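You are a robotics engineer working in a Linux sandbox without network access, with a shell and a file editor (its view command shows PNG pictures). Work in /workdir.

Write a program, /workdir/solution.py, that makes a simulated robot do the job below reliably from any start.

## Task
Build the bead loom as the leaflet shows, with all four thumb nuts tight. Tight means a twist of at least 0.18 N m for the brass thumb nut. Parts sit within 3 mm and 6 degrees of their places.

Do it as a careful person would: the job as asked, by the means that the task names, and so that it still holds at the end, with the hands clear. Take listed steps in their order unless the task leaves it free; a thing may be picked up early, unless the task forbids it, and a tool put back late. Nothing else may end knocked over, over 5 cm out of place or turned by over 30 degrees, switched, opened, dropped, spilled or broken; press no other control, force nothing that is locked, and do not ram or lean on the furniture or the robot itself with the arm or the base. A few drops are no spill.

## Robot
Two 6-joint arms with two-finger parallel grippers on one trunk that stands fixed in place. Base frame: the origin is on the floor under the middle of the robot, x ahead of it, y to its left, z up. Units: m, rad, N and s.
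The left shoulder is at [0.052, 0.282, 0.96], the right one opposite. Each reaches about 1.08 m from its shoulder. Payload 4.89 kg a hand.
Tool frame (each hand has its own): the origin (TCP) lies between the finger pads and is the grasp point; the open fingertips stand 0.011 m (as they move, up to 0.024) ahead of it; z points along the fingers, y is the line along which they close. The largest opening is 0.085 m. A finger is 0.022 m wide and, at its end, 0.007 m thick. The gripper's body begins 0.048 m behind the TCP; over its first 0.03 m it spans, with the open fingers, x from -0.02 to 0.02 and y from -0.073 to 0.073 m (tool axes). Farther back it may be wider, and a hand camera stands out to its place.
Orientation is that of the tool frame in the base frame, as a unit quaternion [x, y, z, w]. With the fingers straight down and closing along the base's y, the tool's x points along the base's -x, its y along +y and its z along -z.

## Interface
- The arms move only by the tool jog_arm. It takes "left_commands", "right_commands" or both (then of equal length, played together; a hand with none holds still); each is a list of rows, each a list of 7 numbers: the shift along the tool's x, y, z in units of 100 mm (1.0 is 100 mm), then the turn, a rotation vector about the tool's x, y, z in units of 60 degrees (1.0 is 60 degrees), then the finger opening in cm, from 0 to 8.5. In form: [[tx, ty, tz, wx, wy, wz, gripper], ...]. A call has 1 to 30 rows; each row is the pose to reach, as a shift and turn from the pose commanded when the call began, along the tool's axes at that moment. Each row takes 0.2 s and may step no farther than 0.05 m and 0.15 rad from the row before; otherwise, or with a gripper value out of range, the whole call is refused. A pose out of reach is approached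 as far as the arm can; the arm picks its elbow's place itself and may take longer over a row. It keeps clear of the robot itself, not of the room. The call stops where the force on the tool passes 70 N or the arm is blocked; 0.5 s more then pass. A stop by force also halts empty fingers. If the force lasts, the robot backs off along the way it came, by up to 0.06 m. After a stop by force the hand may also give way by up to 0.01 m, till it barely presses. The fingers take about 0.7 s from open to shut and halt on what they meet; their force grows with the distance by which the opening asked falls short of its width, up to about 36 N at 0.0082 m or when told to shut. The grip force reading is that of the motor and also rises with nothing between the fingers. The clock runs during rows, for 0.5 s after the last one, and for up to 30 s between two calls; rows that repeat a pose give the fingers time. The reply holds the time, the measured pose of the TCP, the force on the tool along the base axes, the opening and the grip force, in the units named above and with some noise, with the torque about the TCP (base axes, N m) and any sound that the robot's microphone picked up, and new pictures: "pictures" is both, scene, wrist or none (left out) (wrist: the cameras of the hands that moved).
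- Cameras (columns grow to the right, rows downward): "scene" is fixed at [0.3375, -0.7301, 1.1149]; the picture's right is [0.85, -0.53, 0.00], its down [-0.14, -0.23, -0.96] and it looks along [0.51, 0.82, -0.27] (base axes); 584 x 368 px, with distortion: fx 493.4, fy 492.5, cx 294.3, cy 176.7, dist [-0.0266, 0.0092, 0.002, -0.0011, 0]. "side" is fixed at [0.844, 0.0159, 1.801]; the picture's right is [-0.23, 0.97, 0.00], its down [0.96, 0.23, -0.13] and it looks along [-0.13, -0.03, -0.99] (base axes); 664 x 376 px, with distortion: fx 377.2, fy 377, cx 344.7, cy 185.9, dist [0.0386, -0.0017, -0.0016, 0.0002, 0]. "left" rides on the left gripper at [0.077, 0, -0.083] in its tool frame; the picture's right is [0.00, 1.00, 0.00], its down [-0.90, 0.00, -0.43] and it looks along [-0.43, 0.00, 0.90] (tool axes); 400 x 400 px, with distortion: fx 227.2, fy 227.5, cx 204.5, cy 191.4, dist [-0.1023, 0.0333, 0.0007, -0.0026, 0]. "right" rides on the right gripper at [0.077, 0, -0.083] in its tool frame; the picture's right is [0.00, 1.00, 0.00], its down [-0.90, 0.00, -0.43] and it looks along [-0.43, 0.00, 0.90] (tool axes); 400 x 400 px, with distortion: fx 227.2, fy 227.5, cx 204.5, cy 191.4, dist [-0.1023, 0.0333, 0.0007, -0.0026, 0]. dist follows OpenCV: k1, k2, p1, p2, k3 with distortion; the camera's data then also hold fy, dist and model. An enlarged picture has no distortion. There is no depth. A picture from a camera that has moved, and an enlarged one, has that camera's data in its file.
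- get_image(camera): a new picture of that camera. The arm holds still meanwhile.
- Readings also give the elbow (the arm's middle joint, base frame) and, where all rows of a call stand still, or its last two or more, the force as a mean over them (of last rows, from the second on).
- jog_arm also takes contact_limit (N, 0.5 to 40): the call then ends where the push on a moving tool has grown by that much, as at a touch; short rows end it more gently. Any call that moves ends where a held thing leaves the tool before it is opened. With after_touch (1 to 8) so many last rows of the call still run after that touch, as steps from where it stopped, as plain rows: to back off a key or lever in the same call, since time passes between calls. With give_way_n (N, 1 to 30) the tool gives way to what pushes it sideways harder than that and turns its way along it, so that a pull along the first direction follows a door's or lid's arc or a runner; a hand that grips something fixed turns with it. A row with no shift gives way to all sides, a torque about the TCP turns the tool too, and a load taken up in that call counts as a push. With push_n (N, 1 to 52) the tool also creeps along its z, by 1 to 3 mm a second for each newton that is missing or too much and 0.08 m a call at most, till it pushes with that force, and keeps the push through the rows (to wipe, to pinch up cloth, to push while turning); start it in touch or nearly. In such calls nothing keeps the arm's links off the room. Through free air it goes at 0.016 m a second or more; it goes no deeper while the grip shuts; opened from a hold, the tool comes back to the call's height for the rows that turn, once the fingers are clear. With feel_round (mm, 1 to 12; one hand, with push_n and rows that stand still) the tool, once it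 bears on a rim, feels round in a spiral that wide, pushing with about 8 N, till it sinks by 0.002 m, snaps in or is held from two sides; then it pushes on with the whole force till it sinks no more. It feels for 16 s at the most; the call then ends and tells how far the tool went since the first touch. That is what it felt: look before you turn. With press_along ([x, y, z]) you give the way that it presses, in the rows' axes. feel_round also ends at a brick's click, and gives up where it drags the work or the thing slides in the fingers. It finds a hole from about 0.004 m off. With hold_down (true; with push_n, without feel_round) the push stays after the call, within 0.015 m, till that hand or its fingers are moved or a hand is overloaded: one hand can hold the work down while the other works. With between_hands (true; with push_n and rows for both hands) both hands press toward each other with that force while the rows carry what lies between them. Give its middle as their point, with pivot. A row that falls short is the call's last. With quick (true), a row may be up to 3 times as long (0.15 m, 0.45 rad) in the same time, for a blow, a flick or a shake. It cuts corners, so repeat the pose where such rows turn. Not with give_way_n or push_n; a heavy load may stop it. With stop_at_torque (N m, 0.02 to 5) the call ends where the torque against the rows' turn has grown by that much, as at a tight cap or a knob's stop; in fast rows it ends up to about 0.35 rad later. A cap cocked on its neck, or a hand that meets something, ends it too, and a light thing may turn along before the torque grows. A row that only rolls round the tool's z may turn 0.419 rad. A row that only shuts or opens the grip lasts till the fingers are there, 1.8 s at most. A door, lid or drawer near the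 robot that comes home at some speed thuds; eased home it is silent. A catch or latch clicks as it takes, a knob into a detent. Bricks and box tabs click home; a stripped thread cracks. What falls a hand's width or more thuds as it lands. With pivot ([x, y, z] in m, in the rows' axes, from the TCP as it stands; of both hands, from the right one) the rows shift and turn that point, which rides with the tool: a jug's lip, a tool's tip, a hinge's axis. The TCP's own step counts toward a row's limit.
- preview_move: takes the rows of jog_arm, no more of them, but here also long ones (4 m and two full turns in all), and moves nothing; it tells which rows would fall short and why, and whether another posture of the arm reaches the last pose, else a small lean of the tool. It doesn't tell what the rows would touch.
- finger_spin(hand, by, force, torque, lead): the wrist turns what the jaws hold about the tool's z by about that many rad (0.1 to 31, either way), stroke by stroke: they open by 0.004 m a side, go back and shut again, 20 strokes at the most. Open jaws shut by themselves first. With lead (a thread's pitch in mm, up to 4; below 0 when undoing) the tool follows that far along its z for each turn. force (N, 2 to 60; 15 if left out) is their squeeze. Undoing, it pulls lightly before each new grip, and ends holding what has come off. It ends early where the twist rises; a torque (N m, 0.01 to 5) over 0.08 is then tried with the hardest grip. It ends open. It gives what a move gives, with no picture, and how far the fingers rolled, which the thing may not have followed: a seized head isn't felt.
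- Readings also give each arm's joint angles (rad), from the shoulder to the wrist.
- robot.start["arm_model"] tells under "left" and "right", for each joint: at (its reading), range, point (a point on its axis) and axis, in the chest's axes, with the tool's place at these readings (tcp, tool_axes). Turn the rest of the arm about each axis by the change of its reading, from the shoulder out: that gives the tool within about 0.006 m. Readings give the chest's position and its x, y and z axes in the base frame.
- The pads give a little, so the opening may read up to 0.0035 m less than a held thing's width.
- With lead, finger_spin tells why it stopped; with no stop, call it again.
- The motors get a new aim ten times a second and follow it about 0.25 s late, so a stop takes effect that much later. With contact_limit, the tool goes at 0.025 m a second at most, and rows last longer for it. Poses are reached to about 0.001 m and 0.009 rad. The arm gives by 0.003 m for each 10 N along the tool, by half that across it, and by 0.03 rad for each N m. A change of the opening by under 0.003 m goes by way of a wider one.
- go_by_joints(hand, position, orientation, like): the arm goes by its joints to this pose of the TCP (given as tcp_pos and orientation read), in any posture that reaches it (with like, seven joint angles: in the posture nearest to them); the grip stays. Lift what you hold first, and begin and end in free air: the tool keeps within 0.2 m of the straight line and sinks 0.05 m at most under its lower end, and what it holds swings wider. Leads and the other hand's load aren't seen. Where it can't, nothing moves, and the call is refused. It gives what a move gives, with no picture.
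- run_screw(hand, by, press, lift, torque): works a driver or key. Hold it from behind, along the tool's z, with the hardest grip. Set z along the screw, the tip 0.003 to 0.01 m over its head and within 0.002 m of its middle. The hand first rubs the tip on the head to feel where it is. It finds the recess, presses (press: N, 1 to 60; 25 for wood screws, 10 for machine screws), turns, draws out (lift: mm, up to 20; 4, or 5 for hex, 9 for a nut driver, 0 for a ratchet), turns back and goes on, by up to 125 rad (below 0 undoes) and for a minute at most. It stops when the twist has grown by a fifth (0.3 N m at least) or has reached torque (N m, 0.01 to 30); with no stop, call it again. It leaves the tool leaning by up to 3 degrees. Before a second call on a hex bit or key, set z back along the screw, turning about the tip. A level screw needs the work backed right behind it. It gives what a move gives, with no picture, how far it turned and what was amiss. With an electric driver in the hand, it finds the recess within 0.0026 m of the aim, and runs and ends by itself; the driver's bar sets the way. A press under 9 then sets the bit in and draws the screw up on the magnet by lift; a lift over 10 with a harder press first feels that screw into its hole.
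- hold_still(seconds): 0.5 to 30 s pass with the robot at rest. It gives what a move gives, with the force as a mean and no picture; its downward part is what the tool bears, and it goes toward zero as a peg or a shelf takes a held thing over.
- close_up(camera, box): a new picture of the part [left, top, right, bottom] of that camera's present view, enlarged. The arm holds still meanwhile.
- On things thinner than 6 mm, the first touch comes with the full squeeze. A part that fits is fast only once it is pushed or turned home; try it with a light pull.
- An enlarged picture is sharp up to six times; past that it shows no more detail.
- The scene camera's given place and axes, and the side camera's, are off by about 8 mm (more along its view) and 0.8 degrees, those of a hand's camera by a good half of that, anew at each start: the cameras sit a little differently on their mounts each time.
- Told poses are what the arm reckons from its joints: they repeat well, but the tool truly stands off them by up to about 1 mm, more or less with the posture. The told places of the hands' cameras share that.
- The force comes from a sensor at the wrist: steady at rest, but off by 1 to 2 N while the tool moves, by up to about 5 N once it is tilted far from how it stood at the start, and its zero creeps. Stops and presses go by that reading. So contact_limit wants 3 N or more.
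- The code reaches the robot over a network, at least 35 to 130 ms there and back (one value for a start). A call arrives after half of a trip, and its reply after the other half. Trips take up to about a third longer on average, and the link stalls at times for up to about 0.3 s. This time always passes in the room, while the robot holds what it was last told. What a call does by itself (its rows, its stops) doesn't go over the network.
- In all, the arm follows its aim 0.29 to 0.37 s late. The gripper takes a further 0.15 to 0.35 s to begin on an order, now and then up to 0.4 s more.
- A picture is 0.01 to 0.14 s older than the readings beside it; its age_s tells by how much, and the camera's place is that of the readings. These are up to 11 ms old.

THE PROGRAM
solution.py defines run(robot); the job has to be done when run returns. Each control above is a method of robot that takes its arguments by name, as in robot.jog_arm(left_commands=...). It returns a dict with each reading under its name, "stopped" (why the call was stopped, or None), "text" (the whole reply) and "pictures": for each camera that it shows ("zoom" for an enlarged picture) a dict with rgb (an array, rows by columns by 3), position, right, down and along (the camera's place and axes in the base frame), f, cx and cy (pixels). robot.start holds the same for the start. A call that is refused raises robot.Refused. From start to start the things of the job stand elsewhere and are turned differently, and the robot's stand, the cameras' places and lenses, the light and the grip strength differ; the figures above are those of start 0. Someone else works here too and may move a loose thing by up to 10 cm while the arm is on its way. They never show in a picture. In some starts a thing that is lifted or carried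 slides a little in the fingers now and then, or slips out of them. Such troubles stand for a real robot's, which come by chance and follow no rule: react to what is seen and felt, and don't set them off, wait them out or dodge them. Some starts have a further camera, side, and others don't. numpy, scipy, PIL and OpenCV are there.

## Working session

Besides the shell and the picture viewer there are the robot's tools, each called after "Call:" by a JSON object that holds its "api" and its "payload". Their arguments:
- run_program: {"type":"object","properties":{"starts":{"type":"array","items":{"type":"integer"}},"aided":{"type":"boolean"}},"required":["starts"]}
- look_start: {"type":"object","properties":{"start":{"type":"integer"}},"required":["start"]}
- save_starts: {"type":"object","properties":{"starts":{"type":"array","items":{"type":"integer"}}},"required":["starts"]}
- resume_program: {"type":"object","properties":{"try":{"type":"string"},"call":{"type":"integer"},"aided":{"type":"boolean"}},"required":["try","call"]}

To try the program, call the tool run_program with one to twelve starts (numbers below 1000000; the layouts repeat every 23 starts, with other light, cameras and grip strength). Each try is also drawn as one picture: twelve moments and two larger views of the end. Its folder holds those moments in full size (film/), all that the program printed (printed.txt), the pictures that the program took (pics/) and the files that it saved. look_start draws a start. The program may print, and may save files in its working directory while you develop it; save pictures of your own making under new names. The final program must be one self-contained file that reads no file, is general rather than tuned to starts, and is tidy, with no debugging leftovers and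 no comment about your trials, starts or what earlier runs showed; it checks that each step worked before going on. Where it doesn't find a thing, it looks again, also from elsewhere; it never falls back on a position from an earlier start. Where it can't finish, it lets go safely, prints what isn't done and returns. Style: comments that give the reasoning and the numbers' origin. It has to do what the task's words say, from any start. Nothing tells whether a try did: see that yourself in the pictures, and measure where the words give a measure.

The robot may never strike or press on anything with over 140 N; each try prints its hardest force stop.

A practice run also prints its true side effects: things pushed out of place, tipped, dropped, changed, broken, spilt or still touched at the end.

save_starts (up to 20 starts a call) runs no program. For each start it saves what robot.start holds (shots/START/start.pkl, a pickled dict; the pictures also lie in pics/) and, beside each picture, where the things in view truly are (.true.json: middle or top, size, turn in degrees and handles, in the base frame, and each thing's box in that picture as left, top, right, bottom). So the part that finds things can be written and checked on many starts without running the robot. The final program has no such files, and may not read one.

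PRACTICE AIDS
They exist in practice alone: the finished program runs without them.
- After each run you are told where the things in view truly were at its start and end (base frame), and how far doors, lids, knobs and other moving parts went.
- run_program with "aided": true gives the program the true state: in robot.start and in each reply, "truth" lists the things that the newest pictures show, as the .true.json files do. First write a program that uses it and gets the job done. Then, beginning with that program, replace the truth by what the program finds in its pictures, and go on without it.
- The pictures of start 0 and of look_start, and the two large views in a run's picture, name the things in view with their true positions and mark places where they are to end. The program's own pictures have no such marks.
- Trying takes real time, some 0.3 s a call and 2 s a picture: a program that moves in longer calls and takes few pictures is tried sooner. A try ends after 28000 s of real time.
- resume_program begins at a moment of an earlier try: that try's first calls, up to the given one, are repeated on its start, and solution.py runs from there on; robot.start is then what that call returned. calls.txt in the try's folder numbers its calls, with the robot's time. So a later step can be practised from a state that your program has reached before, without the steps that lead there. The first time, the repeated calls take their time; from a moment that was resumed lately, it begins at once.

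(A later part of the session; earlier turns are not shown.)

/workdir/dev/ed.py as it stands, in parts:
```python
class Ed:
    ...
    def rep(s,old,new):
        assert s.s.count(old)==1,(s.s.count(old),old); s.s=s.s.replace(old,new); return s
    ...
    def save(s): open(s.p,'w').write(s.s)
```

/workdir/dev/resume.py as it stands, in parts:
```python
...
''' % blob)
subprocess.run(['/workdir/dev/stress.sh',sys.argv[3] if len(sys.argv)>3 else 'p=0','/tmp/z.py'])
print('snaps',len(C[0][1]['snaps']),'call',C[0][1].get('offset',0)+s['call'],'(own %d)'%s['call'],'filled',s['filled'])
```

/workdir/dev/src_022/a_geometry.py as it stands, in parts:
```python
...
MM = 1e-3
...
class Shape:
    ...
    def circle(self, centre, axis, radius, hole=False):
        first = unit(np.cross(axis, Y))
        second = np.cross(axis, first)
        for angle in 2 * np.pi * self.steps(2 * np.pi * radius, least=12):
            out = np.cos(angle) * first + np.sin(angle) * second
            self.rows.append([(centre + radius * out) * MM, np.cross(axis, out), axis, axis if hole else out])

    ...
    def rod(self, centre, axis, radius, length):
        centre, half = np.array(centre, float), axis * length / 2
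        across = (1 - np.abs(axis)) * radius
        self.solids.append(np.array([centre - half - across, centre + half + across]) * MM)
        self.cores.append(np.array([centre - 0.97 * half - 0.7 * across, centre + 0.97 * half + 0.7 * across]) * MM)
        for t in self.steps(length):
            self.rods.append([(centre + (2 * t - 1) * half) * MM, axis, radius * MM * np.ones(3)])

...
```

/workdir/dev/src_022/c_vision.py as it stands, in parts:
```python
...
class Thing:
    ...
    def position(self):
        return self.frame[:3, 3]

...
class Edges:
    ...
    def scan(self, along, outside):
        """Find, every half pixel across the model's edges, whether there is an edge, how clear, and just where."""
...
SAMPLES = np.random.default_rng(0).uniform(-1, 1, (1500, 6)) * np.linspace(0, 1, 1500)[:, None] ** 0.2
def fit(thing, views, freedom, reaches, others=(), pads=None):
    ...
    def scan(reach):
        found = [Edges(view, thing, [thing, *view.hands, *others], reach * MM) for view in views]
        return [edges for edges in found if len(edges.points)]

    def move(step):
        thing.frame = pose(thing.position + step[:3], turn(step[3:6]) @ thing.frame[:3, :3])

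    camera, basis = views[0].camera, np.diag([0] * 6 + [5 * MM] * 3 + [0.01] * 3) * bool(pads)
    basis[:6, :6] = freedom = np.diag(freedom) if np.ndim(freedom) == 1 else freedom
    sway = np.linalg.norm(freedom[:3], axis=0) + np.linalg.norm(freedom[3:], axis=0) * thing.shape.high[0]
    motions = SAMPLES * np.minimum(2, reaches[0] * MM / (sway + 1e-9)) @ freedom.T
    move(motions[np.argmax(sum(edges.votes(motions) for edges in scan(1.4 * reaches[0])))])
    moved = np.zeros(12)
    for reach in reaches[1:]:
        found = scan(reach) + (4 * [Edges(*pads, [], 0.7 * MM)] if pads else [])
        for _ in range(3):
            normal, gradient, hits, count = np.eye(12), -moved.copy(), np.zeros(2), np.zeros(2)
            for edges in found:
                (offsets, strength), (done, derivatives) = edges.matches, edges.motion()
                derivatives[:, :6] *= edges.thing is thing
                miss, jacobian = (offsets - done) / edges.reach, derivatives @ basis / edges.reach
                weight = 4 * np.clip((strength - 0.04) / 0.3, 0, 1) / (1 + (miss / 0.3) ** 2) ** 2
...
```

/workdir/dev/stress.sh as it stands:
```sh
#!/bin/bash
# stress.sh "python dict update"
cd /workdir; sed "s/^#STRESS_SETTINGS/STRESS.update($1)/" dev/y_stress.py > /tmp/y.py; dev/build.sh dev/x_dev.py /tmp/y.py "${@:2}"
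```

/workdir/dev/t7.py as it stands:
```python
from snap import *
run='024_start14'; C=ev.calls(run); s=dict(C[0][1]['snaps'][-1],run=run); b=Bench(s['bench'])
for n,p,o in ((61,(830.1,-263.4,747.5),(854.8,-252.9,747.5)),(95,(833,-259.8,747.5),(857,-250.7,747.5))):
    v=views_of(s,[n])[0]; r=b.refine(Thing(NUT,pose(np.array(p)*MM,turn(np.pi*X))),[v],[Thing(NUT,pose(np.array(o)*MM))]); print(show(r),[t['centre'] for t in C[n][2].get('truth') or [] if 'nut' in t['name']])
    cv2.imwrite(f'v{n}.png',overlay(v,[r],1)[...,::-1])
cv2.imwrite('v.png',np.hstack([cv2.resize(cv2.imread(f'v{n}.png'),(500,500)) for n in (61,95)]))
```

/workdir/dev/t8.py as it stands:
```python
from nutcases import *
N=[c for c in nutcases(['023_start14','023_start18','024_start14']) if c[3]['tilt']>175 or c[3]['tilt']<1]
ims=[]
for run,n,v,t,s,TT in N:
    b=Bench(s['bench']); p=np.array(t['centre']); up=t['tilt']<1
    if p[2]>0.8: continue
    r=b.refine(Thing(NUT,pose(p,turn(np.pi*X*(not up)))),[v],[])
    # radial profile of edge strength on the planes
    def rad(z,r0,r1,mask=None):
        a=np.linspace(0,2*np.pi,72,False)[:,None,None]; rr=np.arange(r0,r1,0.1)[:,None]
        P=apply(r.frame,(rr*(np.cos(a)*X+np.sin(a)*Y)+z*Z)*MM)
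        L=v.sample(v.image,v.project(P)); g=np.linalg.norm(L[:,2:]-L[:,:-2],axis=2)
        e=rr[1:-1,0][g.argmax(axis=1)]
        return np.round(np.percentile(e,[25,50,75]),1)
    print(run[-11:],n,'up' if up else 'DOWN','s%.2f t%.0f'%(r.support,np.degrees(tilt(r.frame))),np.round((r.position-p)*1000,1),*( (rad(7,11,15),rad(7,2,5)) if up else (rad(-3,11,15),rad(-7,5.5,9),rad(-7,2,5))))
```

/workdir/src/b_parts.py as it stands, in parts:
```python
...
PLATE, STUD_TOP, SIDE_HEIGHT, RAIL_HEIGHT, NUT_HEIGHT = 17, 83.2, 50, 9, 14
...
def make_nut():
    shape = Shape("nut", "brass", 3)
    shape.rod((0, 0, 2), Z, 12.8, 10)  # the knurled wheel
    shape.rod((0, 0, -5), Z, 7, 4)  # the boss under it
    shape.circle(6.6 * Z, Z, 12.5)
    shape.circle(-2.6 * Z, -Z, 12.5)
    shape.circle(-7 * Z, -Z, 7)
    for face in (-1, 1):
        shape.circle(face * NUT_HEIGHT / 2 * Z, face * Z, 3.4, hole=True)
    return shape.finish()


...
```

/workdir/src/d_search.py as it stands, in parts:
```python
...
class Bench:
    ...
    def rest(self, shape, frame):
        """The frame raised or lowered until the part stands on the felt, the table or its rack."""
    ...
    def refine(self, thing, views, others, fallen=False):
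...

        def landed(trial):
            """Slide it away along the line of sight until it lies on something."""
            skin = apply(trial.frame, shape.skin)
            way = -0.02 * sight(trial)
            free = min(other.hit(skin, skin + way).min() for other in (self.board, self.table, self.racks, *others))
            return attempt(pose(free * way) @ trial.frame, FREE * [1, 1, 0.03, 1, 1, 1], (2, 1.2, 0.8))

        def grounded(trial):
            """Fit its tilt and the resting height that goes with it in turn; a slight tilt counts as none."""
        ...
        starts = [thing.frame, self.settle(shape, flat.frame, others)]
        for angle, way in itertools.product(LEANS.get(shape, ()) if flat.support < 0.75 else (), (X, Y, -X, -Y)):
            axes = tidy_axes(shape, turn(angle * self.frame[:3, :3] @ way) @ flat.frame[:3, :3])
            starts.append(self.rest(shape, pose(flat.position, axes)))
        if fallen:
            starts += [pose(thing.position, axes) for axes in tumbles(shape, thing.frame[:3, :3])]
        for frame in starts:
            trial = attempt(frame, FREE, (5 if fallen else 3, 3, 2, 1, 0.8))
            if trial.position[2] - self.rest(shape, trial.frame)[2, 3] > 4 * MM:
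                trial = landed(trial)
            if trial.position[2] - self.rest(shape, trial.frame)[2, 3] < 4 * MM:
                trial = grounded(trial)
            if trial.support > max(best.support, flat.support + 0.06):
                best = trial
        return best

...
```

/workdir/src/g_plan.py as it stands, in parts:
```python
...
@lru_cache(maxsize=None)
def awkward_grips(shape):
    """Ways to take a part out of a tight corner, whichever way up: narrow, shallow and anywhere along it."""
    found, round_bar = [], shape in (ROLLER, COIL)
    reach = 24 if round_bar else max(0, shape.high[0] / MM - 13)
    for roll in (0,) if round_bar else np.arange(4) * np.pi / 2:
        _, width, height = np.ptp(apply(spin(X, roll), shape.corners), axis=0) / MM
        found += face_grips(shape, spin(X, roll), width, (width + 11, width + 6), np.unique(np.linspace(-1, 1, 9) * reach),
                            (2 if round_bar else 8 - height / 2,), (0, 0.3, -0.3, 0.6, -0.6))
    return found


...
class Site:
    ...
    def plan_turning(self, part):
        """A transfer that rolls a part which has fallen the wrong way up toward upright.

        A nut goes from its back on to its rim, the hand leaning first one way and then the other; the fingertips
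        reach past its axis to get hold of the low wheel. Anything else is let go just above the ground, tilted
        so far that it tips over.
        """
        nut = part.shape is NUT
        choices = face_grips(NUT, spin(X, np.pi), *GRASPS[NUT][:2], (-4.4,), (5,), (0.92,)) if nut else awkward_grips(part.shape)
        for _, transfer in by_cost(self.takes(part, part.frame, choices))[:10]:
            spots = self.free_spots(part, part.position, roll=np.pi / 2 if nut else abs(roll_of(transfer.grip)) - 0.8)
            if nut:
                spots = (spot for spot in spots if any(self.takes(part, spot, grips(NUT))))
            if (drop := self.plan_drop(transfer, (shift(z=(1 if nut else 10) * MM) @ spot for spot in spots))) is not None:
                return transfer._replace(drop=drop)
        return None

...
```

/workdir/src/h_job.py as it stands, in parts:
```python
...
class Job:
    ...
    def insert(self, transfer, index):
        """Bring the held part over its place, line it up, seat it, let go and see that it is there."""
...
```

```bash
cd /workdir; cat > /tmp/e.py <<'E'
import sys; sys.path.insert(0,'/workdir/dev')
from ed import Ed
Ed('b_parts.py').rep('''    shape.rod((0, 0, -5), Z, 7, 4)  # the boss under it
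    shape.circle(6.6 * Z, Z, 12.5)
    shape.circle(-2.6 * Z, -Z, 12.5)
    shape.circle(-7 * Z, -Z, 7)
    for face in (-1, 1):
        shape.circle(face * NUT_HEIGHT / 2 * Z, face * Z, 3.4, hole=True)
''','''    shape.rod((0, 0, -5), Z, 7.3, 4)  # the boss under it
    shape.circle(6.6 * Z, Z, 12.5)
    shape.circle(-2.6 * Z, -Z, 12.5)
    shape.circle(-7 * Z, -Z, 7.3)
    shape.circle(7 * Z, Z, 3.4, hole=True)
    shape.circle(-7 * Z, -Z, 3.9, hole=True)
''').save()
E
python3 /tmp/e.py; cd dev; python3 t7.py; python3 t8.py | grep DOWN | cut -c1-60
```

```text
nut [ 829.55 -264.99  752.06] rot [-179.11   17.15   -0.51] s=0.82 []
nut [ 833.   -260.54  747.5 ] rot [180.    -0.11  -0.  ] s=0.78 []
023_start18 473 DOWN s0.88 t180 [ 0.2 -0.3  0.1] [11.9 12.  
023_start18 673 DOWN s0.78 t180 [0.1 0.4 0.1] [11.9 12.1 12.
023_start18 704 DOWN s0.87 t180 [0.6 0.4 0.1] [11.9 12.  12.
024_start14 125 DOWN s0.73 t180 [-0.4  0.1  0.5] [11.8 12.1 
024_start14 127 DOWN s0.80 t180 [-0.5  0.3  0.5] [12.1 12.3 
024_start14 137 DOWN s0.74 t180 [0.1 0.6 0.5] [11.9 12.1 12.
024_start14 139 DOWN s0.75 t180 [-0.5 -0.4  0.5] [11.9 12.1 
```

```bash
cd /workdir; cat > /tmp/e.py <<'E'
import sys; sys.path.insert(0,'/workdir/dev')
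from ed import Ed
Ed('d_search.py').rep('''            if trial.position[2] - self.rest(shape, trial.frame)[2, 3] > 4 * MM:
                trial = landed(trial)
            if trial.position[2] - self.rest(shape, trial.frame)[2, 3] < 4 * MM:
                trial = grounded(trial)
''','''            if aloft(trial):
                trial = landed(trial)
            if not aloft(trial):
                trial = grounded(trial)
''').rep('''        def landed(trial):
''','''        def aloft(trial):
            """Nothing that it could lie on is lower than the 6 mm pegs."""
            return trial.position[2] - self.rest(shape, trial.frame)[2, 3] > 5.5 * MM

        def landed(trial):
''').save()
E
python3 /tmp/e.py; cd dev; python3 t7.py; cd ..; python3 dev/resume.py 023_start14 12 "p=0, stop=14"
```

```text
nut [ 830.22 -263.37  747.5 ] rot [179.51 -13.29  -0.  ] s=0.74 []
nut [ 833.   -260.54  747.5 ] rot [180.    -0.11  -0.  ] s=0.78 []
snaps 13 call 645 (own 645) filled (0, 1, 2, 3, 4, 5, 6, 7, 8, 9, 10)
```

Call:
{"api": "resume_program", "payload": {"try": "023_start14", "call": 645, "aided": true}}

```text
start 14: the program ran to its end; ended at 1792 s after 161 calls; force stops 0; side effects: none; picture: runs/025_start14/film.png
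truly, at the start (base frame, m): bead loom base middle [0.875, 0.125, 0.792], turned -90.0 degrees; teal bead dish middle [0.726, 0.016, 0.759], turned -132.0 degrees; notched loom side middle [0.81, 0.315, 0.775], turned 0.0 degrees; loom cap rail middle [0.81, -0.065, 0.762], turned 0.0 degrees; warp roller middle [0.885, 0.434, 0.766], turned -90.0 degrees; coil bar middle [0.885, -0.181, 0.766], turned -90.0 degrees; notched loom side middle [0.81, 0.37, 0.775], turned 0.0 degrees; loom cap rail middle [0.81, -0.115, 0.762], turned 0.0 degrees; warp roller middle [0.75, 0.434, 0.766], turned -90.0 degrees; coil bar middle [0.75, -0.181, 0.766], turned -90.0 degrees; brass thumb nut middle [0.635, 0.108, 0.749], turned 60.0 degrees; brass thumb nut middle [0.711, 0.109, 0.757], turned -62.0 degrees; brass thumb nut middle [0.792, -0.267, 0.747], turned 107.0 degrees; brass thumb nut middle [0.678, 0.254, 0.757], turned -179.0 degrees; blue bead board middle [0.81, 0.125, 0.753], turned -90.0 degrees
truly, at the end (base frame, m): bead loom base middle [0.754, 0.104, 0.792], turned -89.0 degrees; teal bead dish middle [0.755, 0.103, 0.776], turned -89.0 degrees; notched loom side middle [0.795, 0.104, 0.792], turned -89.0 degrees; loom cap rail middle [0.715, 0.104, 0.821], turned 91.0 degrees; warp roller middle [0.756, -0.008, 0.791], turned -90.0 degrees; coil bar middle [0.754, 0.184, 0.811], turned -90.0 degrees; notched loom side middle [0.715, 0.104, 0.792], turned -89.0 degrees; loom cap rail middle [0.794, 0.104, 0.821], turned 91.0 degrees; warp roller middle [0.754, 0.216, 0.791], turned -90.0 degrees; coil bar middle [0.755, 0.025, 0.811], turned -90.0 degrees; brass thumb nut middle [0.794, 0.155, 0.833], turned -160.0 degrees; brass thumb nut middle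 [0.714, 0.153, 0.833], turned -164.0 degrees; brass thumb nut middle [0.715, 0.053, 0.833], turned 66.0 degrees; brass thumb nut middle [0.795, 0.055, 0.833], turned -36.0 degrees
The loom is built and all four nuts are tight.
t 1791.6 calls 162 cpu 50
```

```bash
cd /workdir; grep -v "get_image\|> survey\|close_up" runs/025_start14/log.txt | awk '/> take_stock/{s=1} /> find_parts/{s=0} !s' | grep -E "^> |< sight|!!|nut_height|STOP.*held|w 2[0-9]\.[0-9] .*XX|< fetch" | cut -c1-160 | head -60
```

```text
> free_hands
> relocate [right nut@[ 830.1 -246.   749.8] yaw -22.9 tilt 27.2 s=0.78 err [ 0.1  3.  -1.2] true yaw 93.0 tilt 154 cost 1.08 lean 0.34]
    < sight = T[ 830.1 -248.5  752.5]/157.6/25.1 err [0.1 0.5 1.5] true yaw 93.0 tilt 154
  < fetch = False 
> clear_away . no nut was found that can be taken
      < sight = T[ 830.  -248.4  752.7]/164.2/25.6 err [0.  0.6 1.7] true yaw 93.0 tilt 154
    < fetch = True 
      < sight = T[ 751.  -275.5  747.5]/-10.3/0.0 
> relocate [right nut@[ 751.  -275.5  747.5] yaw -10.3 tilt 180.0 s=0.78  cost 1.42 lean 0.92]
    < sight = T[ 751.5 -275.6  747.5]/0.2/0.0 
  < fetch = True 
    < sight = T[ 750.3 -276.5  753.3]/1.6/90.0 err [0.3 0.5 0.3] true yaw 180.0 tilt 90
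> relocate [right nut@[ 750.3 -276.5  753.3] yaw 1.6 tilt 90.0 s=0.78 err [0.3 0.5 0.3] true yaw 180.0 tilt 90 cost 0.98 lean 0.92]
    < sight = T[ 750.5 -276.5  753.3]/-0.1/90.0 err [0.5 0.5 0.3] true yaw 180.0 tilt 90
  < fetch = True 
    < sight = T[ 750.7 -275.7  747.5]/-3.5/0.0 err [-0.3  0.3  0.5] true yaw -17.0 tilt 0
> fetch [right nut@[ 750.7 -275.7  747.5] yaw -3.5 tilt 0.0 s=0.78 err [-0.3  0.3  0.5] true yaw -17.0 tilt 0 cost 0.00 lean 0.00]
  < sight = T[ 750.9 -276.   747.5]/-2.1/0.0 err [-0.1 -0.   0.5] true yaw -17.0 tilt 0
< fetch = True 
> start_nut [right nut@[ 750.9 -276.   747.5] yaw -2.1 tilt 0.0 s=0.78 err [ -0.1  -0.  -11.5] true yaw -17.0 tilt 0 cost 0.00 lean 0.00] 11
    > nut_height right 11
    < nut_height = -0.0003 
> relocate [right nut@[ 854.7 -253.2  747.5] yaw -0.8 tilt 180.0 s=0.86 err [-1.3  0.8  0.5] true yaw 91.0 tilt 180 cost 1.42 lean 0.92]
    < sight = T[ 856.5 -254.2  747.5]/-3.9/0.0 err [ 0.5 -0.2  0.5] true yaw 91.0 tilt 180
  < fetch = True 
    < sight = T[ 850.6 -274.9  753.3]/0.7/90.0 err [0.6 1.1 0.3] true yaw 0.0 tilt 90
> relocate [right nut@[ 850.6 -274.9  753.3] yaw 0.7 tilt 90.0 s=0.86 err [0.6 1.1 0.3] true yaw 0.0 tilt 90 cost 0.98 lean 0.92]
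    < sight = T[ 850.6 -276.2  753.3]/0.2/90.0 err [ 0.6 -0.2  0.3] true yaw 0.0 tilt 90
  < fetch = True 
    < sight = T[ 850.7 -275.3  747.5]/-6.0/0.0 err [-0.3  0.7  0.5] true yaw 15.0 tilt 0
> fetch [right nut@[ 850.7 -275.3  747.5] yaw -6.0 tilt 0.0 s=0.86 err [-0.3  0.7  0.5] true yaw 15.0 tilt 0 cost 0.00 lean 0.00]
  < sight = T[ 850.7 -275.6  747.5]/-6.2/0.0 err [-0.3  0.4  0.5] true yaw 15.0 tilt 0
< fetch = True 
> start_nut [right nut@[ 850.7 -275.6  747.5] yaw -6.2 tilt 0.0 s=0.86 err [ -0.3   0.4 -12.5] true yaw 15.0 tilt 1 cost 0.00 lean 0.00] 12
    > nut_height right 12
    < nut_height = -0.0001 
> free_hands
```

```bash
cd /workdir; cp -r src dev/src_025; python3 dev/resume.py 023_start15 3 "p=0, stop=14"
```

```text
snaps 4 call 315 (own 315) filled (0, 1, 2, 4, 3, 6, 5, 7)
```

Call:
{"api": "resume_program", "payload": {"try": "023_start15", "call": 315, "aided": true}}

```text
start 15: the program ran to its end; ended at 1377 s after 286 calls; force stops 0; side effects: none; picture: runs/026_start15/film.png
truly, at the start (base frame, m): bead loom base middle [0.875, -0.025, 0.792], turned -90.0 degrees; teal bead dish middle [0.735, 0.05, 0.759], turned -90.0 degrees; notched loom side middle [0.81, 0.165, 0.775], turned 0.0 degrees; loom cap rail middle [0.81, -0.215, 0.762], turned 0.0 degrees; warp roller middle [0.885, 0.284, 0.766], turned -90.0 degrees; coil bar middle [0.885, -0.331, 0.766], turned -90.0 degrees; notched loom side middle [0.931, 0.368, 0.765], turned -17.0 degrees; loom cap rail middle [0.81, -0.265, 0.762], turned 0.0 degrees; warp roller middle [0.75, 0.284, 0.766], turned -90.0 degrees; coil bar middle [0.75, -0.331, 0.766], turned -90.0 degrees; brass thumb nut middle [0.691, -0.14, 0.757], turned -14.0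 degrees; brass thumb nut middle [0.637, -0.261, 0.751], turned 84.0 degrees; brass thumb nut middle [0.662, 0.075, 0.757], turned -173.0 degrees; brass thumb nut middle [0.617, 0.036, 0.747], turned 121.0 degrees; blue bead board middle [0.81, -0.025, 0.753], turned -90.0 degrees
truly, at the end (base frame, m): bead loom base middle [0.804, -0.02, 0.792], turned -91.0 degrees; teal bead dish middle [0.805, -0.019, 0.776], turned -91.0 degrees; notched loom side middle [0.845, -0.021, 0.792], turned -91.0 degrees; loom cap rail middle [0.908, 0.176, 0.758], turned 90.0 degrees; warp roller middle [0.807, 0.092, 0.791], turned -91.0 degrees; coil bar middle [0.807, 0.059, 0.811], turned -92.0 degrees; notched loom side middle [0.765, -0.02, 0.792], turned -91.0 degrees; loom cap rail middle [0.845, -0.021, 0.821], turned 89.0 degrees; warp roller middle [0.803, -0.133, 0.791], turned -91.0 degrees; coil bar middle [0.804, -0.101, 0.811], turned -91.0 degrees; brass thumb nut middle [0.691, -0.14, 0.757], turned -14.0 degrees; brass thumb nut middle [0.636, -0.261, 0.751], turned 82.0 degrees; brass thumb nut middle [0.662, 0.075, 0.757], turned -173.0 degrees; brass thumb nut middle [0.617, 0.036, 0.747], turned 121.0 degrees
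Trouble: the rail is not where it was expected.
Trouble: the fingers touched something on their way to the rail.
Trouble: the rail is not where it was expected.
Not done: rail not fitted, nut not fitted, nut not fitted, nut not fitted, nut not fitted.
t 1377.3 calls 287 cpu 152
```

```bash
cd /workdir; cat > dev/main.sh <<'E'
#!/bin/bash
grep -E "^> |^  > (relocate|nudge)|< sight|^ ?!!|^  !!|< nut_height|< fetch = F|DROP|MISSED|LOST|> rummage|< rummage|Traceback|Error" /workdir/runs/$1/log.txt | grep -v "^> take_stock" | sed -E 's/ +/ /g; s/ true yaw / ty /' | cut -c1-${2:-150}
E
chmod +x dev/main.sh; dev/main.sh 026_start15; python3 dev/resume.py 023_start16 2 "p=0, stop=9"
```

```text
> free_hands
 > rummage rail . . = rail@[725.9 118.5 758.3] yaw 89.8 tilt 90.0 s=0.62 err [0.9 0.5 0.3] ty 90.0 tilt 90 
> relocate [right rail@[725.9 118.5 758.3] yaw 89.8 tilt 90.0 s=0.62 err [0.9 0.5 0.3] ty 90.0 tilt 90 cost 0.29 lean 0.00]
 < sight = T[725.5 124.7 758.3]/89.8/90.0 err [0.5 6.7 0.3] ty 90.0 tilt 90
 < fetch = False 
> relocate [right rail@[725.5 124.7 758.3] yaw 89.8 tilt 90.0 s=0.62 err [0.5 6.7 0.3] ty 90.0 tilt 90 cost 0.29 lean 0.00]
 < sight = T[725.1 131.3 758.3]/89.9/90.0 err [ 0.1 13.3 0.3] ty 90.0 tilt 90
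 < fetch = False 
> relocate [right rail@[725.1 131.3 758.3] yaw 89.9 tilt 90.0 s=0.62 err [ 0.1 13.3 0.3] ty 90.0 tilt 90 cost 0.29 lean 0.00]
 < sight = T[725.4 129. 758.3]/89.9/90.0 err [ 0.4 11. 0.3] ty 90.0 tilt 90
 !! the rail is not where it was expected
> free_hands
 > rummage rail . . = rail@[908.1 144.7 758.3] yaw -90.1 tilt 90.0 s=0.54 err [0.1 0.7 0.3] ty 90.0 tilt 90 
> relocate [left rail@[908.1 144.7 758.3] yaw 89.9 tilt 90.0 s=0.53 err [0.1 0.7 0.3] ty 90.0 tilt 90 cost 0.40 lean 0.00]
 < sight = T[908.5 145.9 758.3]/90.1/90.0 err [0.5 1.9 0.3] ty 90.0 tilt 90
 < sight = T[909.3 176.3 758.3]/90.3/90.0 err [1.3 0.3 0.3] ty -90.0 tilt 90
> relocate [left rail@[909.3 176.3 758.3] yaw 90.3 tilt 90.0 s=0.53 err [1.3 0.3 0.3] ty -90.0 tilt 90 cost 0.00 lean 0.00]
 < sight = T[908.8 177.5 758.3]/90.3/90.0 err [0.8 1.5 0.3] ty -90.0 tilt 90
 < sight = T[907.9 176.3 758.3]/89.8/90.0 err [0.9 0.3 0.3] ty 90.0 tilt 90
> relocate [left rail@[907.9 176.3 758.3] yaw 89.8 tilt 90.0 s=0.53 err [0.9 0.3 0.3] ty 90.0 tilt 90 cost 0.00 lean 0.00]
 < sight = T[907.7 169.5 758.3]/89.8/90.0 err [ 0.7 -6.5 0.3] ty 90.0 tilt 90
 < fetch = False 
> relocate [left rail@[907.7 169.5 758.3] yaw 89.8 tilt 90.0 s=0.53 err [ 0.7 -6.5 0.3] ty 90.0 tilt 90 cost 0.00 lean 0.00]
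 < sight = T[907.9 169.2 758.3]/89.7/90.0 err [ 0.9 -6.8 0.3] ty 90.0 tilt 90
 < sight = T[908.6 168. 758.3]/90.0/90.0 err [ 0.6 -0. 0.3] ty -90.0 tilt 90
> relocate [left rail@[908.6 168. 758.3] yaw 90.0 tilt 90.0 s=0.53 err [ 0.6 -0. 0.3] ty -90.0 tilt 90 cost 0.00 lean 0.00]
 < sight = T[908.3 169. 758.3]/89.9/90.0 err [0.3 1. 0.3] ty -90.0 tilt 90
 < sight = T[908.2 176.4 758.3]/90.2/90.0 err [1.2 0.4 0.3] ty 90.0 tilt 90
> relocate [left rail@[908.2 176.4 758.3] yaw 90.2 tilt 90.0 s=0.53 err [1.2 0.4 0.3] ty 90.0 tilt 90 cost 0.00 lean 0.00]
 < sight = T[907.8 177.6 758.3]/90.3/90.0 err [0.8 1.6 0.3] ty 90.0 tilt 90
 < sight = T[907.2 176.5 758.3]/90.5/90.0 err [0.2 0.5 0.3] ty -90.0 tilt 90
> relocate [left rail@[907.2 176.5 758.3] yaw 90.5 tilt 90.0 s=0.53 err [0.2 0.5 0.3] ty -90.0 tilt 90 cost 0.00 lean 0.00]
 < sight = T[907.3 177.7 758.3]/90.5/90.0 err [0.3 1.7 0.3] ty -90.0 tilt 90
 < sight = T[897.8 167.2 771.2]/86.2/50.9 err [-10.2 -8.8 13.2] ty 90.0 tilt 90
> clear_away . no rail was found that can be taken
 > relocate [left rail@[897.8 167.2 771.2] yaw 86.2 tilt 50.9 s=0.53 err [-10.2 -8.8 13.2] ty 90.0 tilt 90 cost 0.00 lean 0.70]
 < sight = T[899.4 159.3 762.5]/93.0/60.7 err [ -8.6 -16.7 4.5] ty 90.0 tilt 90
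 < fetch = False 
> relocate [left rail@[899.4 159.3 762.5] yaw 93.0 tilt 60.7 s=0.53 err [ -8.6 -16.7 4.5] ty 90.0 tilt 90 cost 0.00 lean 0.52]
 < sight = T[899.4 157. 758.3]/90.1/90.0 err [ -8.6 -19. 0.3] ty 90.0 tilt 90
 < fetch = False 
> relocate [left rail@[899.4 157. 758.3] yaw 90.1 tilt 90.0 s=0.53 err [ -8.6 -19. 0.3] ty 90.0 tilt 90 cost 0.00 lean 0.00]
 < sight = T[899.5 155.8 758.3]/90.1/90.0 err [ -8.5 -20.2 0.3] ty 90.0 tilt 90
 !! the fingers touched something on their way to the rail
> free_hands
 > rummage rail . . = rail@[902.2 178.3 759.9] yaw -90.4 tilt 57.9 s=0.79 err [-5.8 2.3 1.9] ty 90.0 tilt 90 
TRUTH MISSED loom cap rail [908. 176. 758.] on base [198. -99.5 7.7] 90.0 90 [0.75, 0.766] d 6.5
> relocate [left rail@[902.2 178.3 759.9] yaw -90.4 tilt 57.9 s=0.79 err [-5.8 2.3 1.9] ty 90.0 tilt 90 cost 0.30 lean 0.56]
 < sight = T[908.7 176. 758.3]/-89.9/90.0 err [0.7 0. 0.3] ty 90.0 tilt 90
 < fetch = False 
> relocate [left rail@[908.7 176. 758.3] yaw -89.9 tilt 90.0 s=0.79 err [0.7 0. 0.3] ty 90.0 tilt 90 cost 0.40 lean 0.00]
 < sight = T[908.7 176.5 758.3]/-90.0/90.0 err [0.7 0.5 0.3] ty 90.0 tilt 90
 < sight = T[907.7 175. 758.3]/90.0/90.0 err [ 0.7 -0. 0.3] ty -90.0 tilt 90
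> relocate [left rail@[907.7 175. 758.3] yaw 90.0 tilt 90.0 s=0.79 err [ 0.7 -0. 0.3] ty -90.0 tilt 90 cost 0.00 lean 0.00]
 < sight = T[907.5 168.6 758.3]/90.0/90.0 err [ 0.5 -6.4 0.3] ty -90.0 tilt 90
 < fetch = False 
> relocate [left rail@[907.5 168.6 758.3] yaw 90.0 tilt 90.0 s=0.79 err [ 0.5 -6.4 0.3] ty -90.0 tilt 90 cost 0.00 lean 0.00]
 < sight = T[907.4 162.6 758.3]/90.0/90.0 err [ 0.4 -12.4 0.3] ty -90.0 tilt 90
 < sight = T[908.9 163. 758.3]/90.0/90.0 err [0.9 1. 0.3] ty 90.0 tilt 90
> relocate [left rail@[908.9 163. 758.3] yaw 90.0 tilt 90.0 s=0.79 err [0.9 1. 0.3] ty 90.0 tilt 90 cost 0.00 lean 0.00]
 < sight = T[908.9 164.2 758.3]/90.0/90.0 err [0.9 2.2 0.3] ty 90.0 tilt 90
 < sight = T[908.1 176.2 758.3]/89.9/90.0 err [0.1 0.2 0.3] ty -90.0 tilt 90
> relocate [left rail@[908.1 176.2 758.3] yaw 89.9 tilt 90.0 s=0.79 err [0.1 0.2 0.3] ty -90.0 tilt 90 cost 0.00 lean 0.00]
 < sight = T[908.2 177.7 758.3]/89.9/90.0 err [0.2 1.7 0.3] ty -90.0 tilt 90
 < sight = T[899.8 170.3 754.8]/89.9/0.0 err [-7.2 -5.7 -3.2] ty 90.0 tilt 90
> fetch [left rail@[899.8 170.3 754.8] yaw 89.9 tilt 0.0 s=0.79 err [-7.2 -5.7 -3.2] ty 90.0 tilt 90 cost 0.00 lean 0.00]
 < sight = T[906.5 163.6 760.1]/90.0/81.5 err [ -0.5 -12.4 2.1] ty 90.0 tilt 90
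< fetch = False 
> relocate [left rail@[906.5 163.6 760.1] yaw 90.0 tilt 81.5 s=0.79 err [ -0.5 -12.4 2.1] ty 90.0 tilt 90 cost 0.45 lean 0.32]
 < sight = T[908. 160.7 758.3]/90.0/90.0 err [ 1. -15.3 0.3] ty 90.0 tilt 90
 < fetch = False 
> relocate [left rail@[908. 160.7 758.3] yaw 90.0 tilt 90.0 s=0.79 err [ 1. -15.3 0.3] ty 90.0 tilt 90 cost 0.00 lean 0.00]
 < sight = T[907.9 155.1 758.3]/90.1/90.0 err [ 0.9 -20.9 0.3] ty 90.0 tilt 90
 < sight = T[899.5 157.9 754.8]/-90.2/0.0 err [ -8.5 -18.1 -3.2] ty 90.0 tilt 90
> fetch [left rail@[899.5 157.9 754.8] yaw -90.2 tilt 0.0 s=0.79 err [ -8.5 -18.1 -3.2] ty 90.0 tilt 90 cost 0.00 lean 0.00]
 !! the rail is not where it was expected
> free_hands
 > rummage rail . . = rail@[900.8 205.3 761.4] yaw 89.7 tilt 60.2 s=0.67 err [-7.2 29.3 3.4] ty 90.0 tilt 90 
TRUTH MISSED loom cap rail [908. 176. 758.] on base [197.8 -99.8 7.7] 90.0 90 [0.75, 0.766] d 30.3
> relocate [left rail@[900.8 205.3 761.4] yaw 89.7 tilt 60.2 s=0.67 err [-7.2 29.3 3.4] ty 90.0 tilt 90 cost 0.00 lean 0.52]
 < sight = T[908.5 199.3 758.3]/89.8/90.0 err [ 0.5 23.3 0.3] ty 90.0 tilt 90
 < fetch = False 
> free_hands
snaps 3 call 235 (own 235) filled (0, 1, 2, 4, 3, 6, 5, 7)
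```

Call:
{"api": "resume_program", "payload": {"try": "023_start16", "call": 235, "aided": true}}

```text
start 16: the program ran to its end; ended at 543 s after 35 calls; force stops 0; side effects: none; picture: runs/027_start16/film.png
truly, at the start (base frame, m): bead loom base middle [0.875, -0.025, 0.792], turned -90.0 degrees; teal bead dish middle [0.656, -0.131, 0.759], turned 69.0 degrees; notched loom side middle [0.81, 0.165, 0.775], turned 0.0 degrees; loom cap rail middle [0.81, -0.215, 0.762], turned 0.0 degrees; warp roller middle [0.885, 0.284, 0.766], turned -90.0 degrees; coil bar middle [0.885, -0.331, 0.766], turned -90.0 degrees; notched loom side middle [0.757, 0.355, 0.765], turned 179.0 degrees; loom cap rail middle [0.81, -0.265, 0.762], turned 0.0 degrees; warp roller middle [0.75, 0.284, 0.766], turned -90.0 degrees; coil bar middle [0.75, -0.331, 0.766], turned -90.0 degrees; brass thumb nut middle [0.756, -0.107, 0.757], turned -3.0 degrees; brass thumb nut middle [0.625, -0.029, 0.747], turned 21.0 degrees; brass thumb nut middle [0.653, -0.32, 0.757], turned 53.0 degrees; brass thumb nut middle [0.632, 0.02, 0.749], turned 67.0 degrees
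truly, at the end (base frame, m): bead loom base middle [0.803, -0.02, 0.792], turned -91.0 degrees; teal bead dish middle [0.804, -0.019, 0.776], turned 89.0 degrees; notched loom side middle [0.763, -0.019, 0.792], turned -91.0 degrees; loom cap rail middle [0.764, -0.019, 0.821], turned 89.0 degrees; warp roller middle [0.806, 0.093, 0.791], turned -91.0 degrees; coil bar middle [0.806, 0.061, 0.811], turned -91.0 degrees; notched loom side middle [0.843, -0.021, 0.792], turned 89.0 degrees; loom cap rail middle [0.844, -0.021, 0.821], turned 89.0 degrees; warp roller middle [0.801, -0.132, 0.791], turned -91.0 degrees; coil bar middle [0.802, -0.099, 0.811], turned -91.0 degrees; brass thumb nut middle [0.71, -0.045, 0.757], turned -7.0 degrees; brass thumb nut middle [0.625, -0.029, 0.747], turned 21.0 degrees; brass thumb nut middle [0.653, -0.32, 0.757], turned 53.0 degrees; brass thumb nut middle [0.632, 0.02, 0.749], turned 67.0 degrees; blue bead board middle [0.81, -0.025, 0.753], turned -90.0 degrees; bead loom leaflet middle [1.078, -0.033, 0.873], turned -91.0 degrees
END _End
t 542.8 calls 36 cpu 33
```

```bash
cd /workdir; dev/main.sh 027_start16
```

```text
> free_hands
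 > rummage rail . . = rail@[ 783.9 -150.6 804.8] yaw 38.6 tilt 26.9 s=0.90 err [-0.1 0.4 -0.2] ty 39.0 tilt 27 
> fetch [right rail@[ 783.9 -150.6 804.8] yaw 38.6 tilt 26.9 s=0.90 err [-0.1 0.4 -0.2] ty 39.0 tilt 27 cost 0.78 lean 0.35]
 < sight = T[ 784.2 -150.5 805. ]/38.5/26.7 err [ 0.2 0.5 -0. ] ty 39.0 tilt 27
> insert [right rail@[ 784.2 -150.5 805. ] yaw 38.5 tilt 26.7 s=0.90 err [ 0.2 0.5 -12. ] ty 38.0 tilt 27 cost 0.78 lean 0.35] 8
> fetch [left nut@[709.6 -45.5 757.3] yaw -2.6 tilt 0.0 s=0.86 err [-0.4 -0.5 0.3] ty -7.0 tilt 0 cost 0.00 lean 0.00]
```

```bash
cd /workdir; head -5 dev/ev2.py dev/ev3.py dev/relerr.py dev/ev.py | cut -c1-200; cat dev/cases.py | head -40; ls runs | tr '\n' ' '
```

```text
==> dev/ev2.py <==
# robustness of refine against errors of the first guess
from ev import *
rng=np.random.default_rng(0); res={}; t0=time.time()
for c in cases('refine',*sys.argv[1:]):
    g=TH(c['thing']); t=true(c,g)

==> dev/ev3.py <==
# the survey's detector on saved cases
from ev import *
bad=n=0; t0=time.time(); E={}
for c in cases('search',*sys.argv[1:]):
    sh=NAMES[c['shape']]; t1=time.time()

==> dev/relerr.py <==
# relative error part - loom at each align, from the logs
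import re,sys,glob,numpy as np,collections
R=collections.defaultdict(list)
for f in sorted(sum([glob.glob(f'/workdir/runs/{p}*/log.txt') for p in sys.argv[1:]],[])):
    L=open(f).read().split('\n')

==> dev/ev.py <==
# helpers to evaluate the present vision code on saved cases
from common import *
from cases import unpack
import functools,types
NAMES={s.name:s for s in(BOARD,BASE,DISH,SIDE,RAIL,NUT,ROLLER,COIL,RACKS,TABLE,LEAFLET)}
# cases.py RUN...: replays a try with its own solution.py and saves the inputs of every vision step in a neutral form
import sys,glob,pickle,os,io,contextlib,cv2,numpy as np
def unpack(r):
    r=dict(r)
    if r.get('pictures'): r['pictures']={k:dict(p,rgb=cv2.imdecode(np.frombuffer(p['rgb'],np.uint8),1)) for k,p in r['pictures'].items()}
    return r
class End(BaseException): pass
class Replay:
    class Refused(Exception): pass
    def __init__(s,d): s.calls=pickle.load(open(d+'/calls.pkl','rb')); s.start=unpack(s.calls[0][2]); s.n=0; s.truth=s.start.get('truth'); s.pics={}
    def __getattr__(s,name):
        def g(**k):
            s.n+=1
            if s.n>=len(s.calls): raise End()
            m,a,r=s.calls[s.n]; assert m==name,(s.n,m,name)
            if isinstance(r,str): raise s.Refused(r)
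            if r.get('pictures'): s.truth=r.get('truth')
            return unpack(r)
        return g
def collect(d):
    G={}; exec(compile(open(d+'/solution.py').read().split('# ================= development')[0],'s','exec'),G); R=Replay(d); out=[]; J=[None]; depth=[0]
    looms={}; ml=G['make_loom']
    def make_loom(f): s=ml(f); looms[id(s)]=f; return s
    G['make_loom']=make_loom
    hands={}; mh=G['make_hand']
    def make_hand(f): s=mh(f); hands[id(s)]=f; return s
    G['make_hand']=make_hand
    th=lambda t:(t.shape.name,t.frame.copy(),looms.get(id(t.shape),hands.get(id(t.shape))))
    oi=G['View'].__init__
    def vi(s,*a,**k): oi(s,*a,**k); s.call=R.n
    G['View'].__init__=vi
    vw=lambda v:dict(call=v.call,cam=v.camera.frame.copy(),felt=v.camera.felt,hands=[th(h) for h in v.hands])
    def hook(cls,name,f):
        old=getattr(G[cls],name)
        def g(self,*a,**k):
            c=f(self,*a,**k) if not depth[0] else None
            if c: c.update(kind=name,n=R.n,truth=R.truth,run=os.path.basename(d)); out.append(c)
            depth[0]+=1
            try: return old(self,*a,**k)
            finally: depth[0]-=1
002_start0 003_start0 004_start0 005_start18 006_start18 007_start0 007_start15 008_start13 008_start2 009_start18 010_start18 011_start18 012_start1 012_start11 012_start17 012_start2 012_start5 012_start7 012_start9 013_start0 014_start18 014_start2 014_start3 014_start6 015_start18 015_start2 015_start3 015_start6 016_start13 016_start3 016_start7 016_start9 017_start0 017_start11 017_start12 017_start17 017_start2 017_start5 018_start0 018_start1 018_start4 019_start10 019_start6 019_start8 020_start6 021_start8 022_start10 023_start14 023_start15 023_start16 023_start18 024_start14 025_start14 026_start15 027_start16 
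```

```bash
cd /workdir; sed -n 16,40p dev/ev.py; for f in dev/ev[4-9].py dev/ev1[01].py; do echo "$f: $(head -1 $f)"; done; cat dev/ev4.py
```

```text
def VW(c):
    out=[]
    for v in c['views']:
        w=_vw(c['run'],v['call']); w.camera.frame,w.camera.felt,w.hands=v['cam'],v['felt'],[TH(h) for h in v['hands']]; out.append(w)
    return out
def cases(kind,*pats):
    return [c for p in pats or [''] for f in sorted(glob.glob(f'/workdir/runs/{p}*/cases.pkl')) for c in pickle.load(open(f,'rb')) if c['kind']==kind]
def true(c,thing):
    name={'loom':'base'}.get(thing.shape.name,thing.shape.name).split()[-1]
    T=[t for t in c['truth'] or [] if t['name'].split()[-1]==name]
    if not T: return None
    t=min(T,key=lambda t:np.linalg.norm(np.array(t['centre'])-thing.position)); th=from_truth(t); th.tilt=t['tilt'] if thing.shape not in(ROLLER,COIL) else 0
    return th
def err(c,thing):
    t=true(c,thing)
    if t is None: return None
    dy=0 if thing.shape is NUT else (np.degrees(heading(thing.frame[:,0])-heading(t.frame[:,0]))+90)%180-90
    return np.r_[(thing.position-t.position)*1000,dy,np.degrees(tilt(thing.frame))-t.tilt]
def job(c):
    j=Job.__new__(Job); j.site=s=Site(Bench(c['bench']),[]); s.base=Thing(BASE,c['base'].copy()); s.filled=c['filled']; s.loose=[TH(p) for p in c['loose']]; j.held={}; return j
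dev/ev4.py: # see_held cases: both trials, errors and pictures
dev/ev5.py: from ev import *
dev/ev6.py: from ev import *
dev/ev7.py: from ev import *
dev/ev8.py: from ev import *
dev/ev9.py: # supports (overall / cross) of the fits in all saved cases
dev/ev10.py: # relative error nut - stud in the align step, with and without the enlarged view
dev/ev11.py: # finding the loom anew, with whatever is on it
# see_held cases: both trials, errors and pictures
from ev import *
C=cases('see_held',*sys.argv[2:]); want=sys.argv[1]
ims=[]
for c in C:
    if c['thing'][0].split()[0]!=want: continue
    v,=VW(c); tool=c['tool']; out=[]; T=[]
    for freedom, reaches in (((2, 0.7, 0.3, 0, 2, 8), (3, 1.5, 1, 0.6)), ((8, 0.7, 8, 0, 150, 8), (10, 4, 2, 1, 0.6))):
        p=TH(c['thing']); fit(p,[v],np.kron(np.eye(2),tool[:3,:3])*freedom*MM,reaches,[TH(o) for o in c['others']]); T.append(p)
        out.append('s=%.2f '%p.support+str(apply(inverse(tool),p.position)*1000-apply(inverse(tool),c['thing'][1][:3,3])*1000))
    t=true(c,T[0]); print(c['run'],c['n'],*out,'true',apply(inverse(tool),t.position)*1000-apply(inverse(tool),c['thing'][1][:3,3])*1000)
    u=v.project(T[0].position).astype(int); r=200 if want=='nut' else 90
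    crop=(0,0,*v.size) if want=='nut' else (max(u[0]-r,0),max(u[1]-r,0),u[0]+r,u[1]+r)
    ims.append(overlay(v,T[:1],k=4 if want!='nut' else 2,crop=crop))
mosaic(ims[:12],'/workdir/dev/v.png',4,450)
```

```bash
cd /workdir/dev; (timeout 280 python3 ev9.py 016 017 018 | tail -12 | cut -c1-150 > /tmp/a9 ) & (timeout 280 python3 ev1.py 016 017 018 | tail -7 > /tmp/a1; timeout 200 python3 ev10.py 016 017 018 | tail -3 | cut -c1-150 >> /tmp/a1); wait; cat > /tmp/e.py <<'E'
import sys; sys.path.insert(0,'/workdir/dev')
from ed import Ed
Ed('c_vision.py').rep('''    motions = SAMPLES * np.minimum(2, reaches[0] * MM / (sway + 1e-9)) @ freedom.T
    move(motions[np.argmax(sum(edges.votes(motions) for edges in scan(1.4 * reaches[0])))])
    moved = np.zeros(12)
''','''    samples = SAMPLES * np.minimum(2, reaches[0] * MM / (sway + 1e-9))
    votes = sum(edges.votes(samples @ freedom.T) for edges in scan(1.4 * reaches[0]))
    moved = np.r_[samples[np.argmax(votes)], np.zeros(6)]  # in units of the freedom
    move(basis @ moved)
''').save()
Ed('g_plan.py').rep('def awkward_grips(shape):','def awkward_grips(shape, depth=8):').rep('else 8 - height / 2,)','else depth - height / 2,)').rep('''if nut else awkward_grips(part.shape)
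''','''if nut else awkward_grips(part.shape, 5)
''').rep('(1 if nut else 10) * MM','(1 if nut else 4) * MM').save()
E
python3 /tmp/e.py; (timeout 280 python3 ev9.py 016 017 018 | tail -12 | cut -c1-150 > /tmp/b9 ) & (timeout 280 python3 ev1.py 016 017 018 | tail -7 > /tmp/b1; timeout 200 python3 ev10.py 016 017 018 | tail -3 | cut -c1-150 >> /tmp/b1); wait; cat /tmp/a9 /tmp/a1; echo; cat /tmp/b9 /tmp/b1
```

```text
side 14 [0.61 0.4  0.55 0.17 0.   0.85 0.19]
dish 11 [0.95 0.79 0.32 0.11 0.   0.82 0.36]
nut 26 [0.74 0.26 0.55 0.   0.   0.87 0.12]
base 8 [0.39 0.35 0.44 0.19 0.   0.81 0.12]
roller 8 [0.73 0.18 0.44 0.07 0.   0.78 0.17]
coil bar 14 [0.9  0.41 0.78 0.08 0.   0.76 0.28]
rail 6 [0.67 0.57 0.55 0.05 0.   0.91 0.2 ]
016_start7 372 [0.7 0.3] 0.70 | [0.5 0.2] 0.66 | [ 0.4 -0.7] 0.56
016_start7 431 [0.8 0.3] 0.61 | [0.7 0.3] 0.61 | [0.6 0.3] 0.54
016_start7 504 [1.5 0.2] 0.77 | [1.3 0.2] 0.74 | [1.3 0.6] 0.49

side 14 [0.61 0.47 0.55 0.17 0.   0.85 0.2 ]
dish 11 [0.95 0.77 0.32 0.2  0.   0.77 0.18]
nut 26 [0.64 0.38 0.55 0.   0.   0.85 0.11]
base 8 [0.39 0.35 0.44 0.19 0.   0.81 0.11]
roller 8 [0.73 0.18 0.44 0.07 0.   0.79 0.18]
coil bar 14 [0.89 0.41 0.78 0.08 0.   0.78 0.23]
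rail 6 [0.67 0.57 0.55 0.05 0.   0.91 0.18]
016_start7 372 [1.  0.3] 0.70 | [0.8 0.2] 0.67 | [ 0.6 -0.7] 0.55
016_start7 431 [0.7 0.3] 0.61 | [0.6 0.3] 0.60 | [0.5 0.1] 0.62
016_start7 504 [1.7 0.2] 0.77 | [1.5 0.2] 0.75 | [1.5 0.6] 0.49Traceback (most recent call last):
  File "/workdir/dev/ev9.py", line 11, in <module>
    rec('held '+p.shape.name,c,T[bool(T[1].support>T[0].support+0.12)])
    ~~~^^^^^^^^^^^^^^^^^^^^^^^^^^^^^^^^^^^^^^^^^^^^^^^^^^^^^^^^^^^^^^^^
  File "/workdir/dev/ev9.py", line 6, in rec
    e=err(c,t); R[k].append((t.support,*t.dbg,np.linalg.norm(e[:3]) if e is not None else -1,c['run'][-2:],c['n']))
                                        ^^^^^
AttributeError: 'Thing' object has no attribute 'dbg'
Traceback (most recent call last):
  File "/workdir/dev/ev9.py", line 11, in <module>
    rec('held '+p.shape.name,c,T[bool(T[1].support>T[0].support+0.12)])
    ~~~^^^^^^^^^^^^^^^^^^^^^^^^^^^^^^^^^^^^^^^^^^^^^^^^^^^^^^^^^^^^^^^^
  File "/workdir/dev/ev9.py", line 6, in rec
    e=err(c,t); R[k].append((t.support,*t.dbg,np.linalg.norm(e[:3]) if e is not None else -1,c['run'][-2:],c['n']))
                                        ^^^^^
AttributeError: 'Thing' object has no attribute 'dbg'
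```

```bash
cd /workdir; cp dev/src_025/c_vision.py src/; python3 dev/resume.py 023_start15 3 "p=0, stop=9"
```

```text
snaps 4 call 315 (own 315) filled (0, 1, 2, 4, 3, 6, 5, 7)
```

Call:
{"api": "resume_program", "payload": {"try": "023_start15", "call": 315, "aided": true}}

```text
start 15: the program ran to its end; ended at 727 s after 47 calls; force stops 0; side effects: none; picture: runs/028_start15/film.png
truly, at the start (base frame, m): bead loom base middle [0.875, -0.025, 0.792], turned -90.0 degrees; teal bead dish middle [0.735, 0.05, 0.759], turned -90.0 degrees; notched loom side middle [0.81, 0.165, 0.775], turned 0.0 degrees; loom cap rail middle [0.81, -0.215, 0.762], turned 0.0 degrees; warp roller middle [0.885, 0.284, 0.766], turned -90.0 degrees; coil bar middle [0.885, -0.331, 0.766], turned -90.0 degrees; notched loom side middle [0.931, 0.368, 0.765], turned -17.0 degrees; loom cap rail middle [0.81, -0.265, 0.762], turned 0.0 degrees; warp roller middle [0.75, 0.284, 0.766], turned -90.0 degrees; coil bar middle [0.75, -0.331, 0.766], turned -90.0 degrees; brass thumb nut middle [0.691, -0.14, 0.757], turned -14.0 degrees; brass thumb nut middle [0.637, -0.261, 0.751], turned 84.0 degrees; brass thumb nut middle [0.662, 0.075, 0.757], turned -173.0 degrees; brass thumb nut middle [0.617, 0.036, 0.747], turned 121.0 degrees; blue bead board middle [0.81, -0.025, 0.753], turned -90.0 degrees
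truly, at the end (base frame, m): bead loom base middle [0.804, -0.02, 0.792], turned -91.0 degrees; teal bead dish middle [0.805, -0.019, 0.776], turned -91.0 degrees; notched loom side middle [0.845, -0.021, 0.792], turned -91.0 degrees; loom cap rail middle [0.765, -0.02, 0.821], turned 89.0 degrees; warp roller middle [0.807, 0.092, 0.791], turned -91.0 degrees; coil bar middle [0.807, 0.059, 0.811], turned -92.0 degrees; notched loom side middle [0.765, -0.02, 0.792], turned -91.0 degrees; loom cap rail middle [0.845, -0.021, 0.821], turned 89.0 degrees; warp roller middle [0.803, -0.133, 0.791], turned -91.0 degrees; coil bar middle [0.804, -0.101, 0.811], turned -91.0 degrees; brass thumb nut middle [0.691, -0.14, 0.757], turned -14.0 degrees; brass thumb nut middle [0.636, -0.261, 0.751], turned 82.0 degrees; brass thumb nut middle [0.662, 0.075, 0.757], turned -173.0 degrees; brass thumb nut middle [0.617, 0.036, 0.747], turned 121.0 degrees; blue bead board middle [0.81, -0.025, 0.753], turned -90.0 degrees; bead loom leaflet middle [1.093, -0.006, 0.873], turned -86.0 degrees
END _End
t 726.6 calls 48 cpu 15
```

```bash
cd /workdir; dev/main.sh 028_start15 | head -30
```

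```text
> free_hands
> relocate [right rail@[725.7 118.2 758.3] yaw 89.8 tilt 90.0 s=0.69 err [0.7 0.2 0.3] ty 90.0 tilt 90 cost 0.29 lean 0.00]
 < sight = T[725.5 117.7 758.3]/89.9/90.0 err [ 0.5 -0.3 0.3] ty 90.0 tilt 90
 < sight = T[894.7 156. 754.8]/90.0/0.0 err [-0.3 0. 0.8] ty 90.0 tilt 180
> fetch [left rail@[894.7 156. 754.8] yaw 90.0 tilt 0.0 s=0.69 err [-0.3 0. 0.8] ty 90.0 tilt 180 cost 0.00 lean 0.00]
 < sight = T[895.5 156.4 754.8]/89.9/0.0 err [0.5 0.4 0.8] ty 90.0 tilt 180
> insert [left rail@[895.5 156.4 754.8] yaw 89.9 tilt 0.0 s=0.69 err [ 0.5 0.4 -12.2] ty 90.0 tilt 180 cost 0.00 lean 0.00] 8
> fetch [left nut@[617. 35.7 747.3] yaw -5.2 tilt 0.0 s=0.86 err [-0. -0.3 0.3] ty 121.0 tilt 0 cost 0.00 lean 0.00]
```

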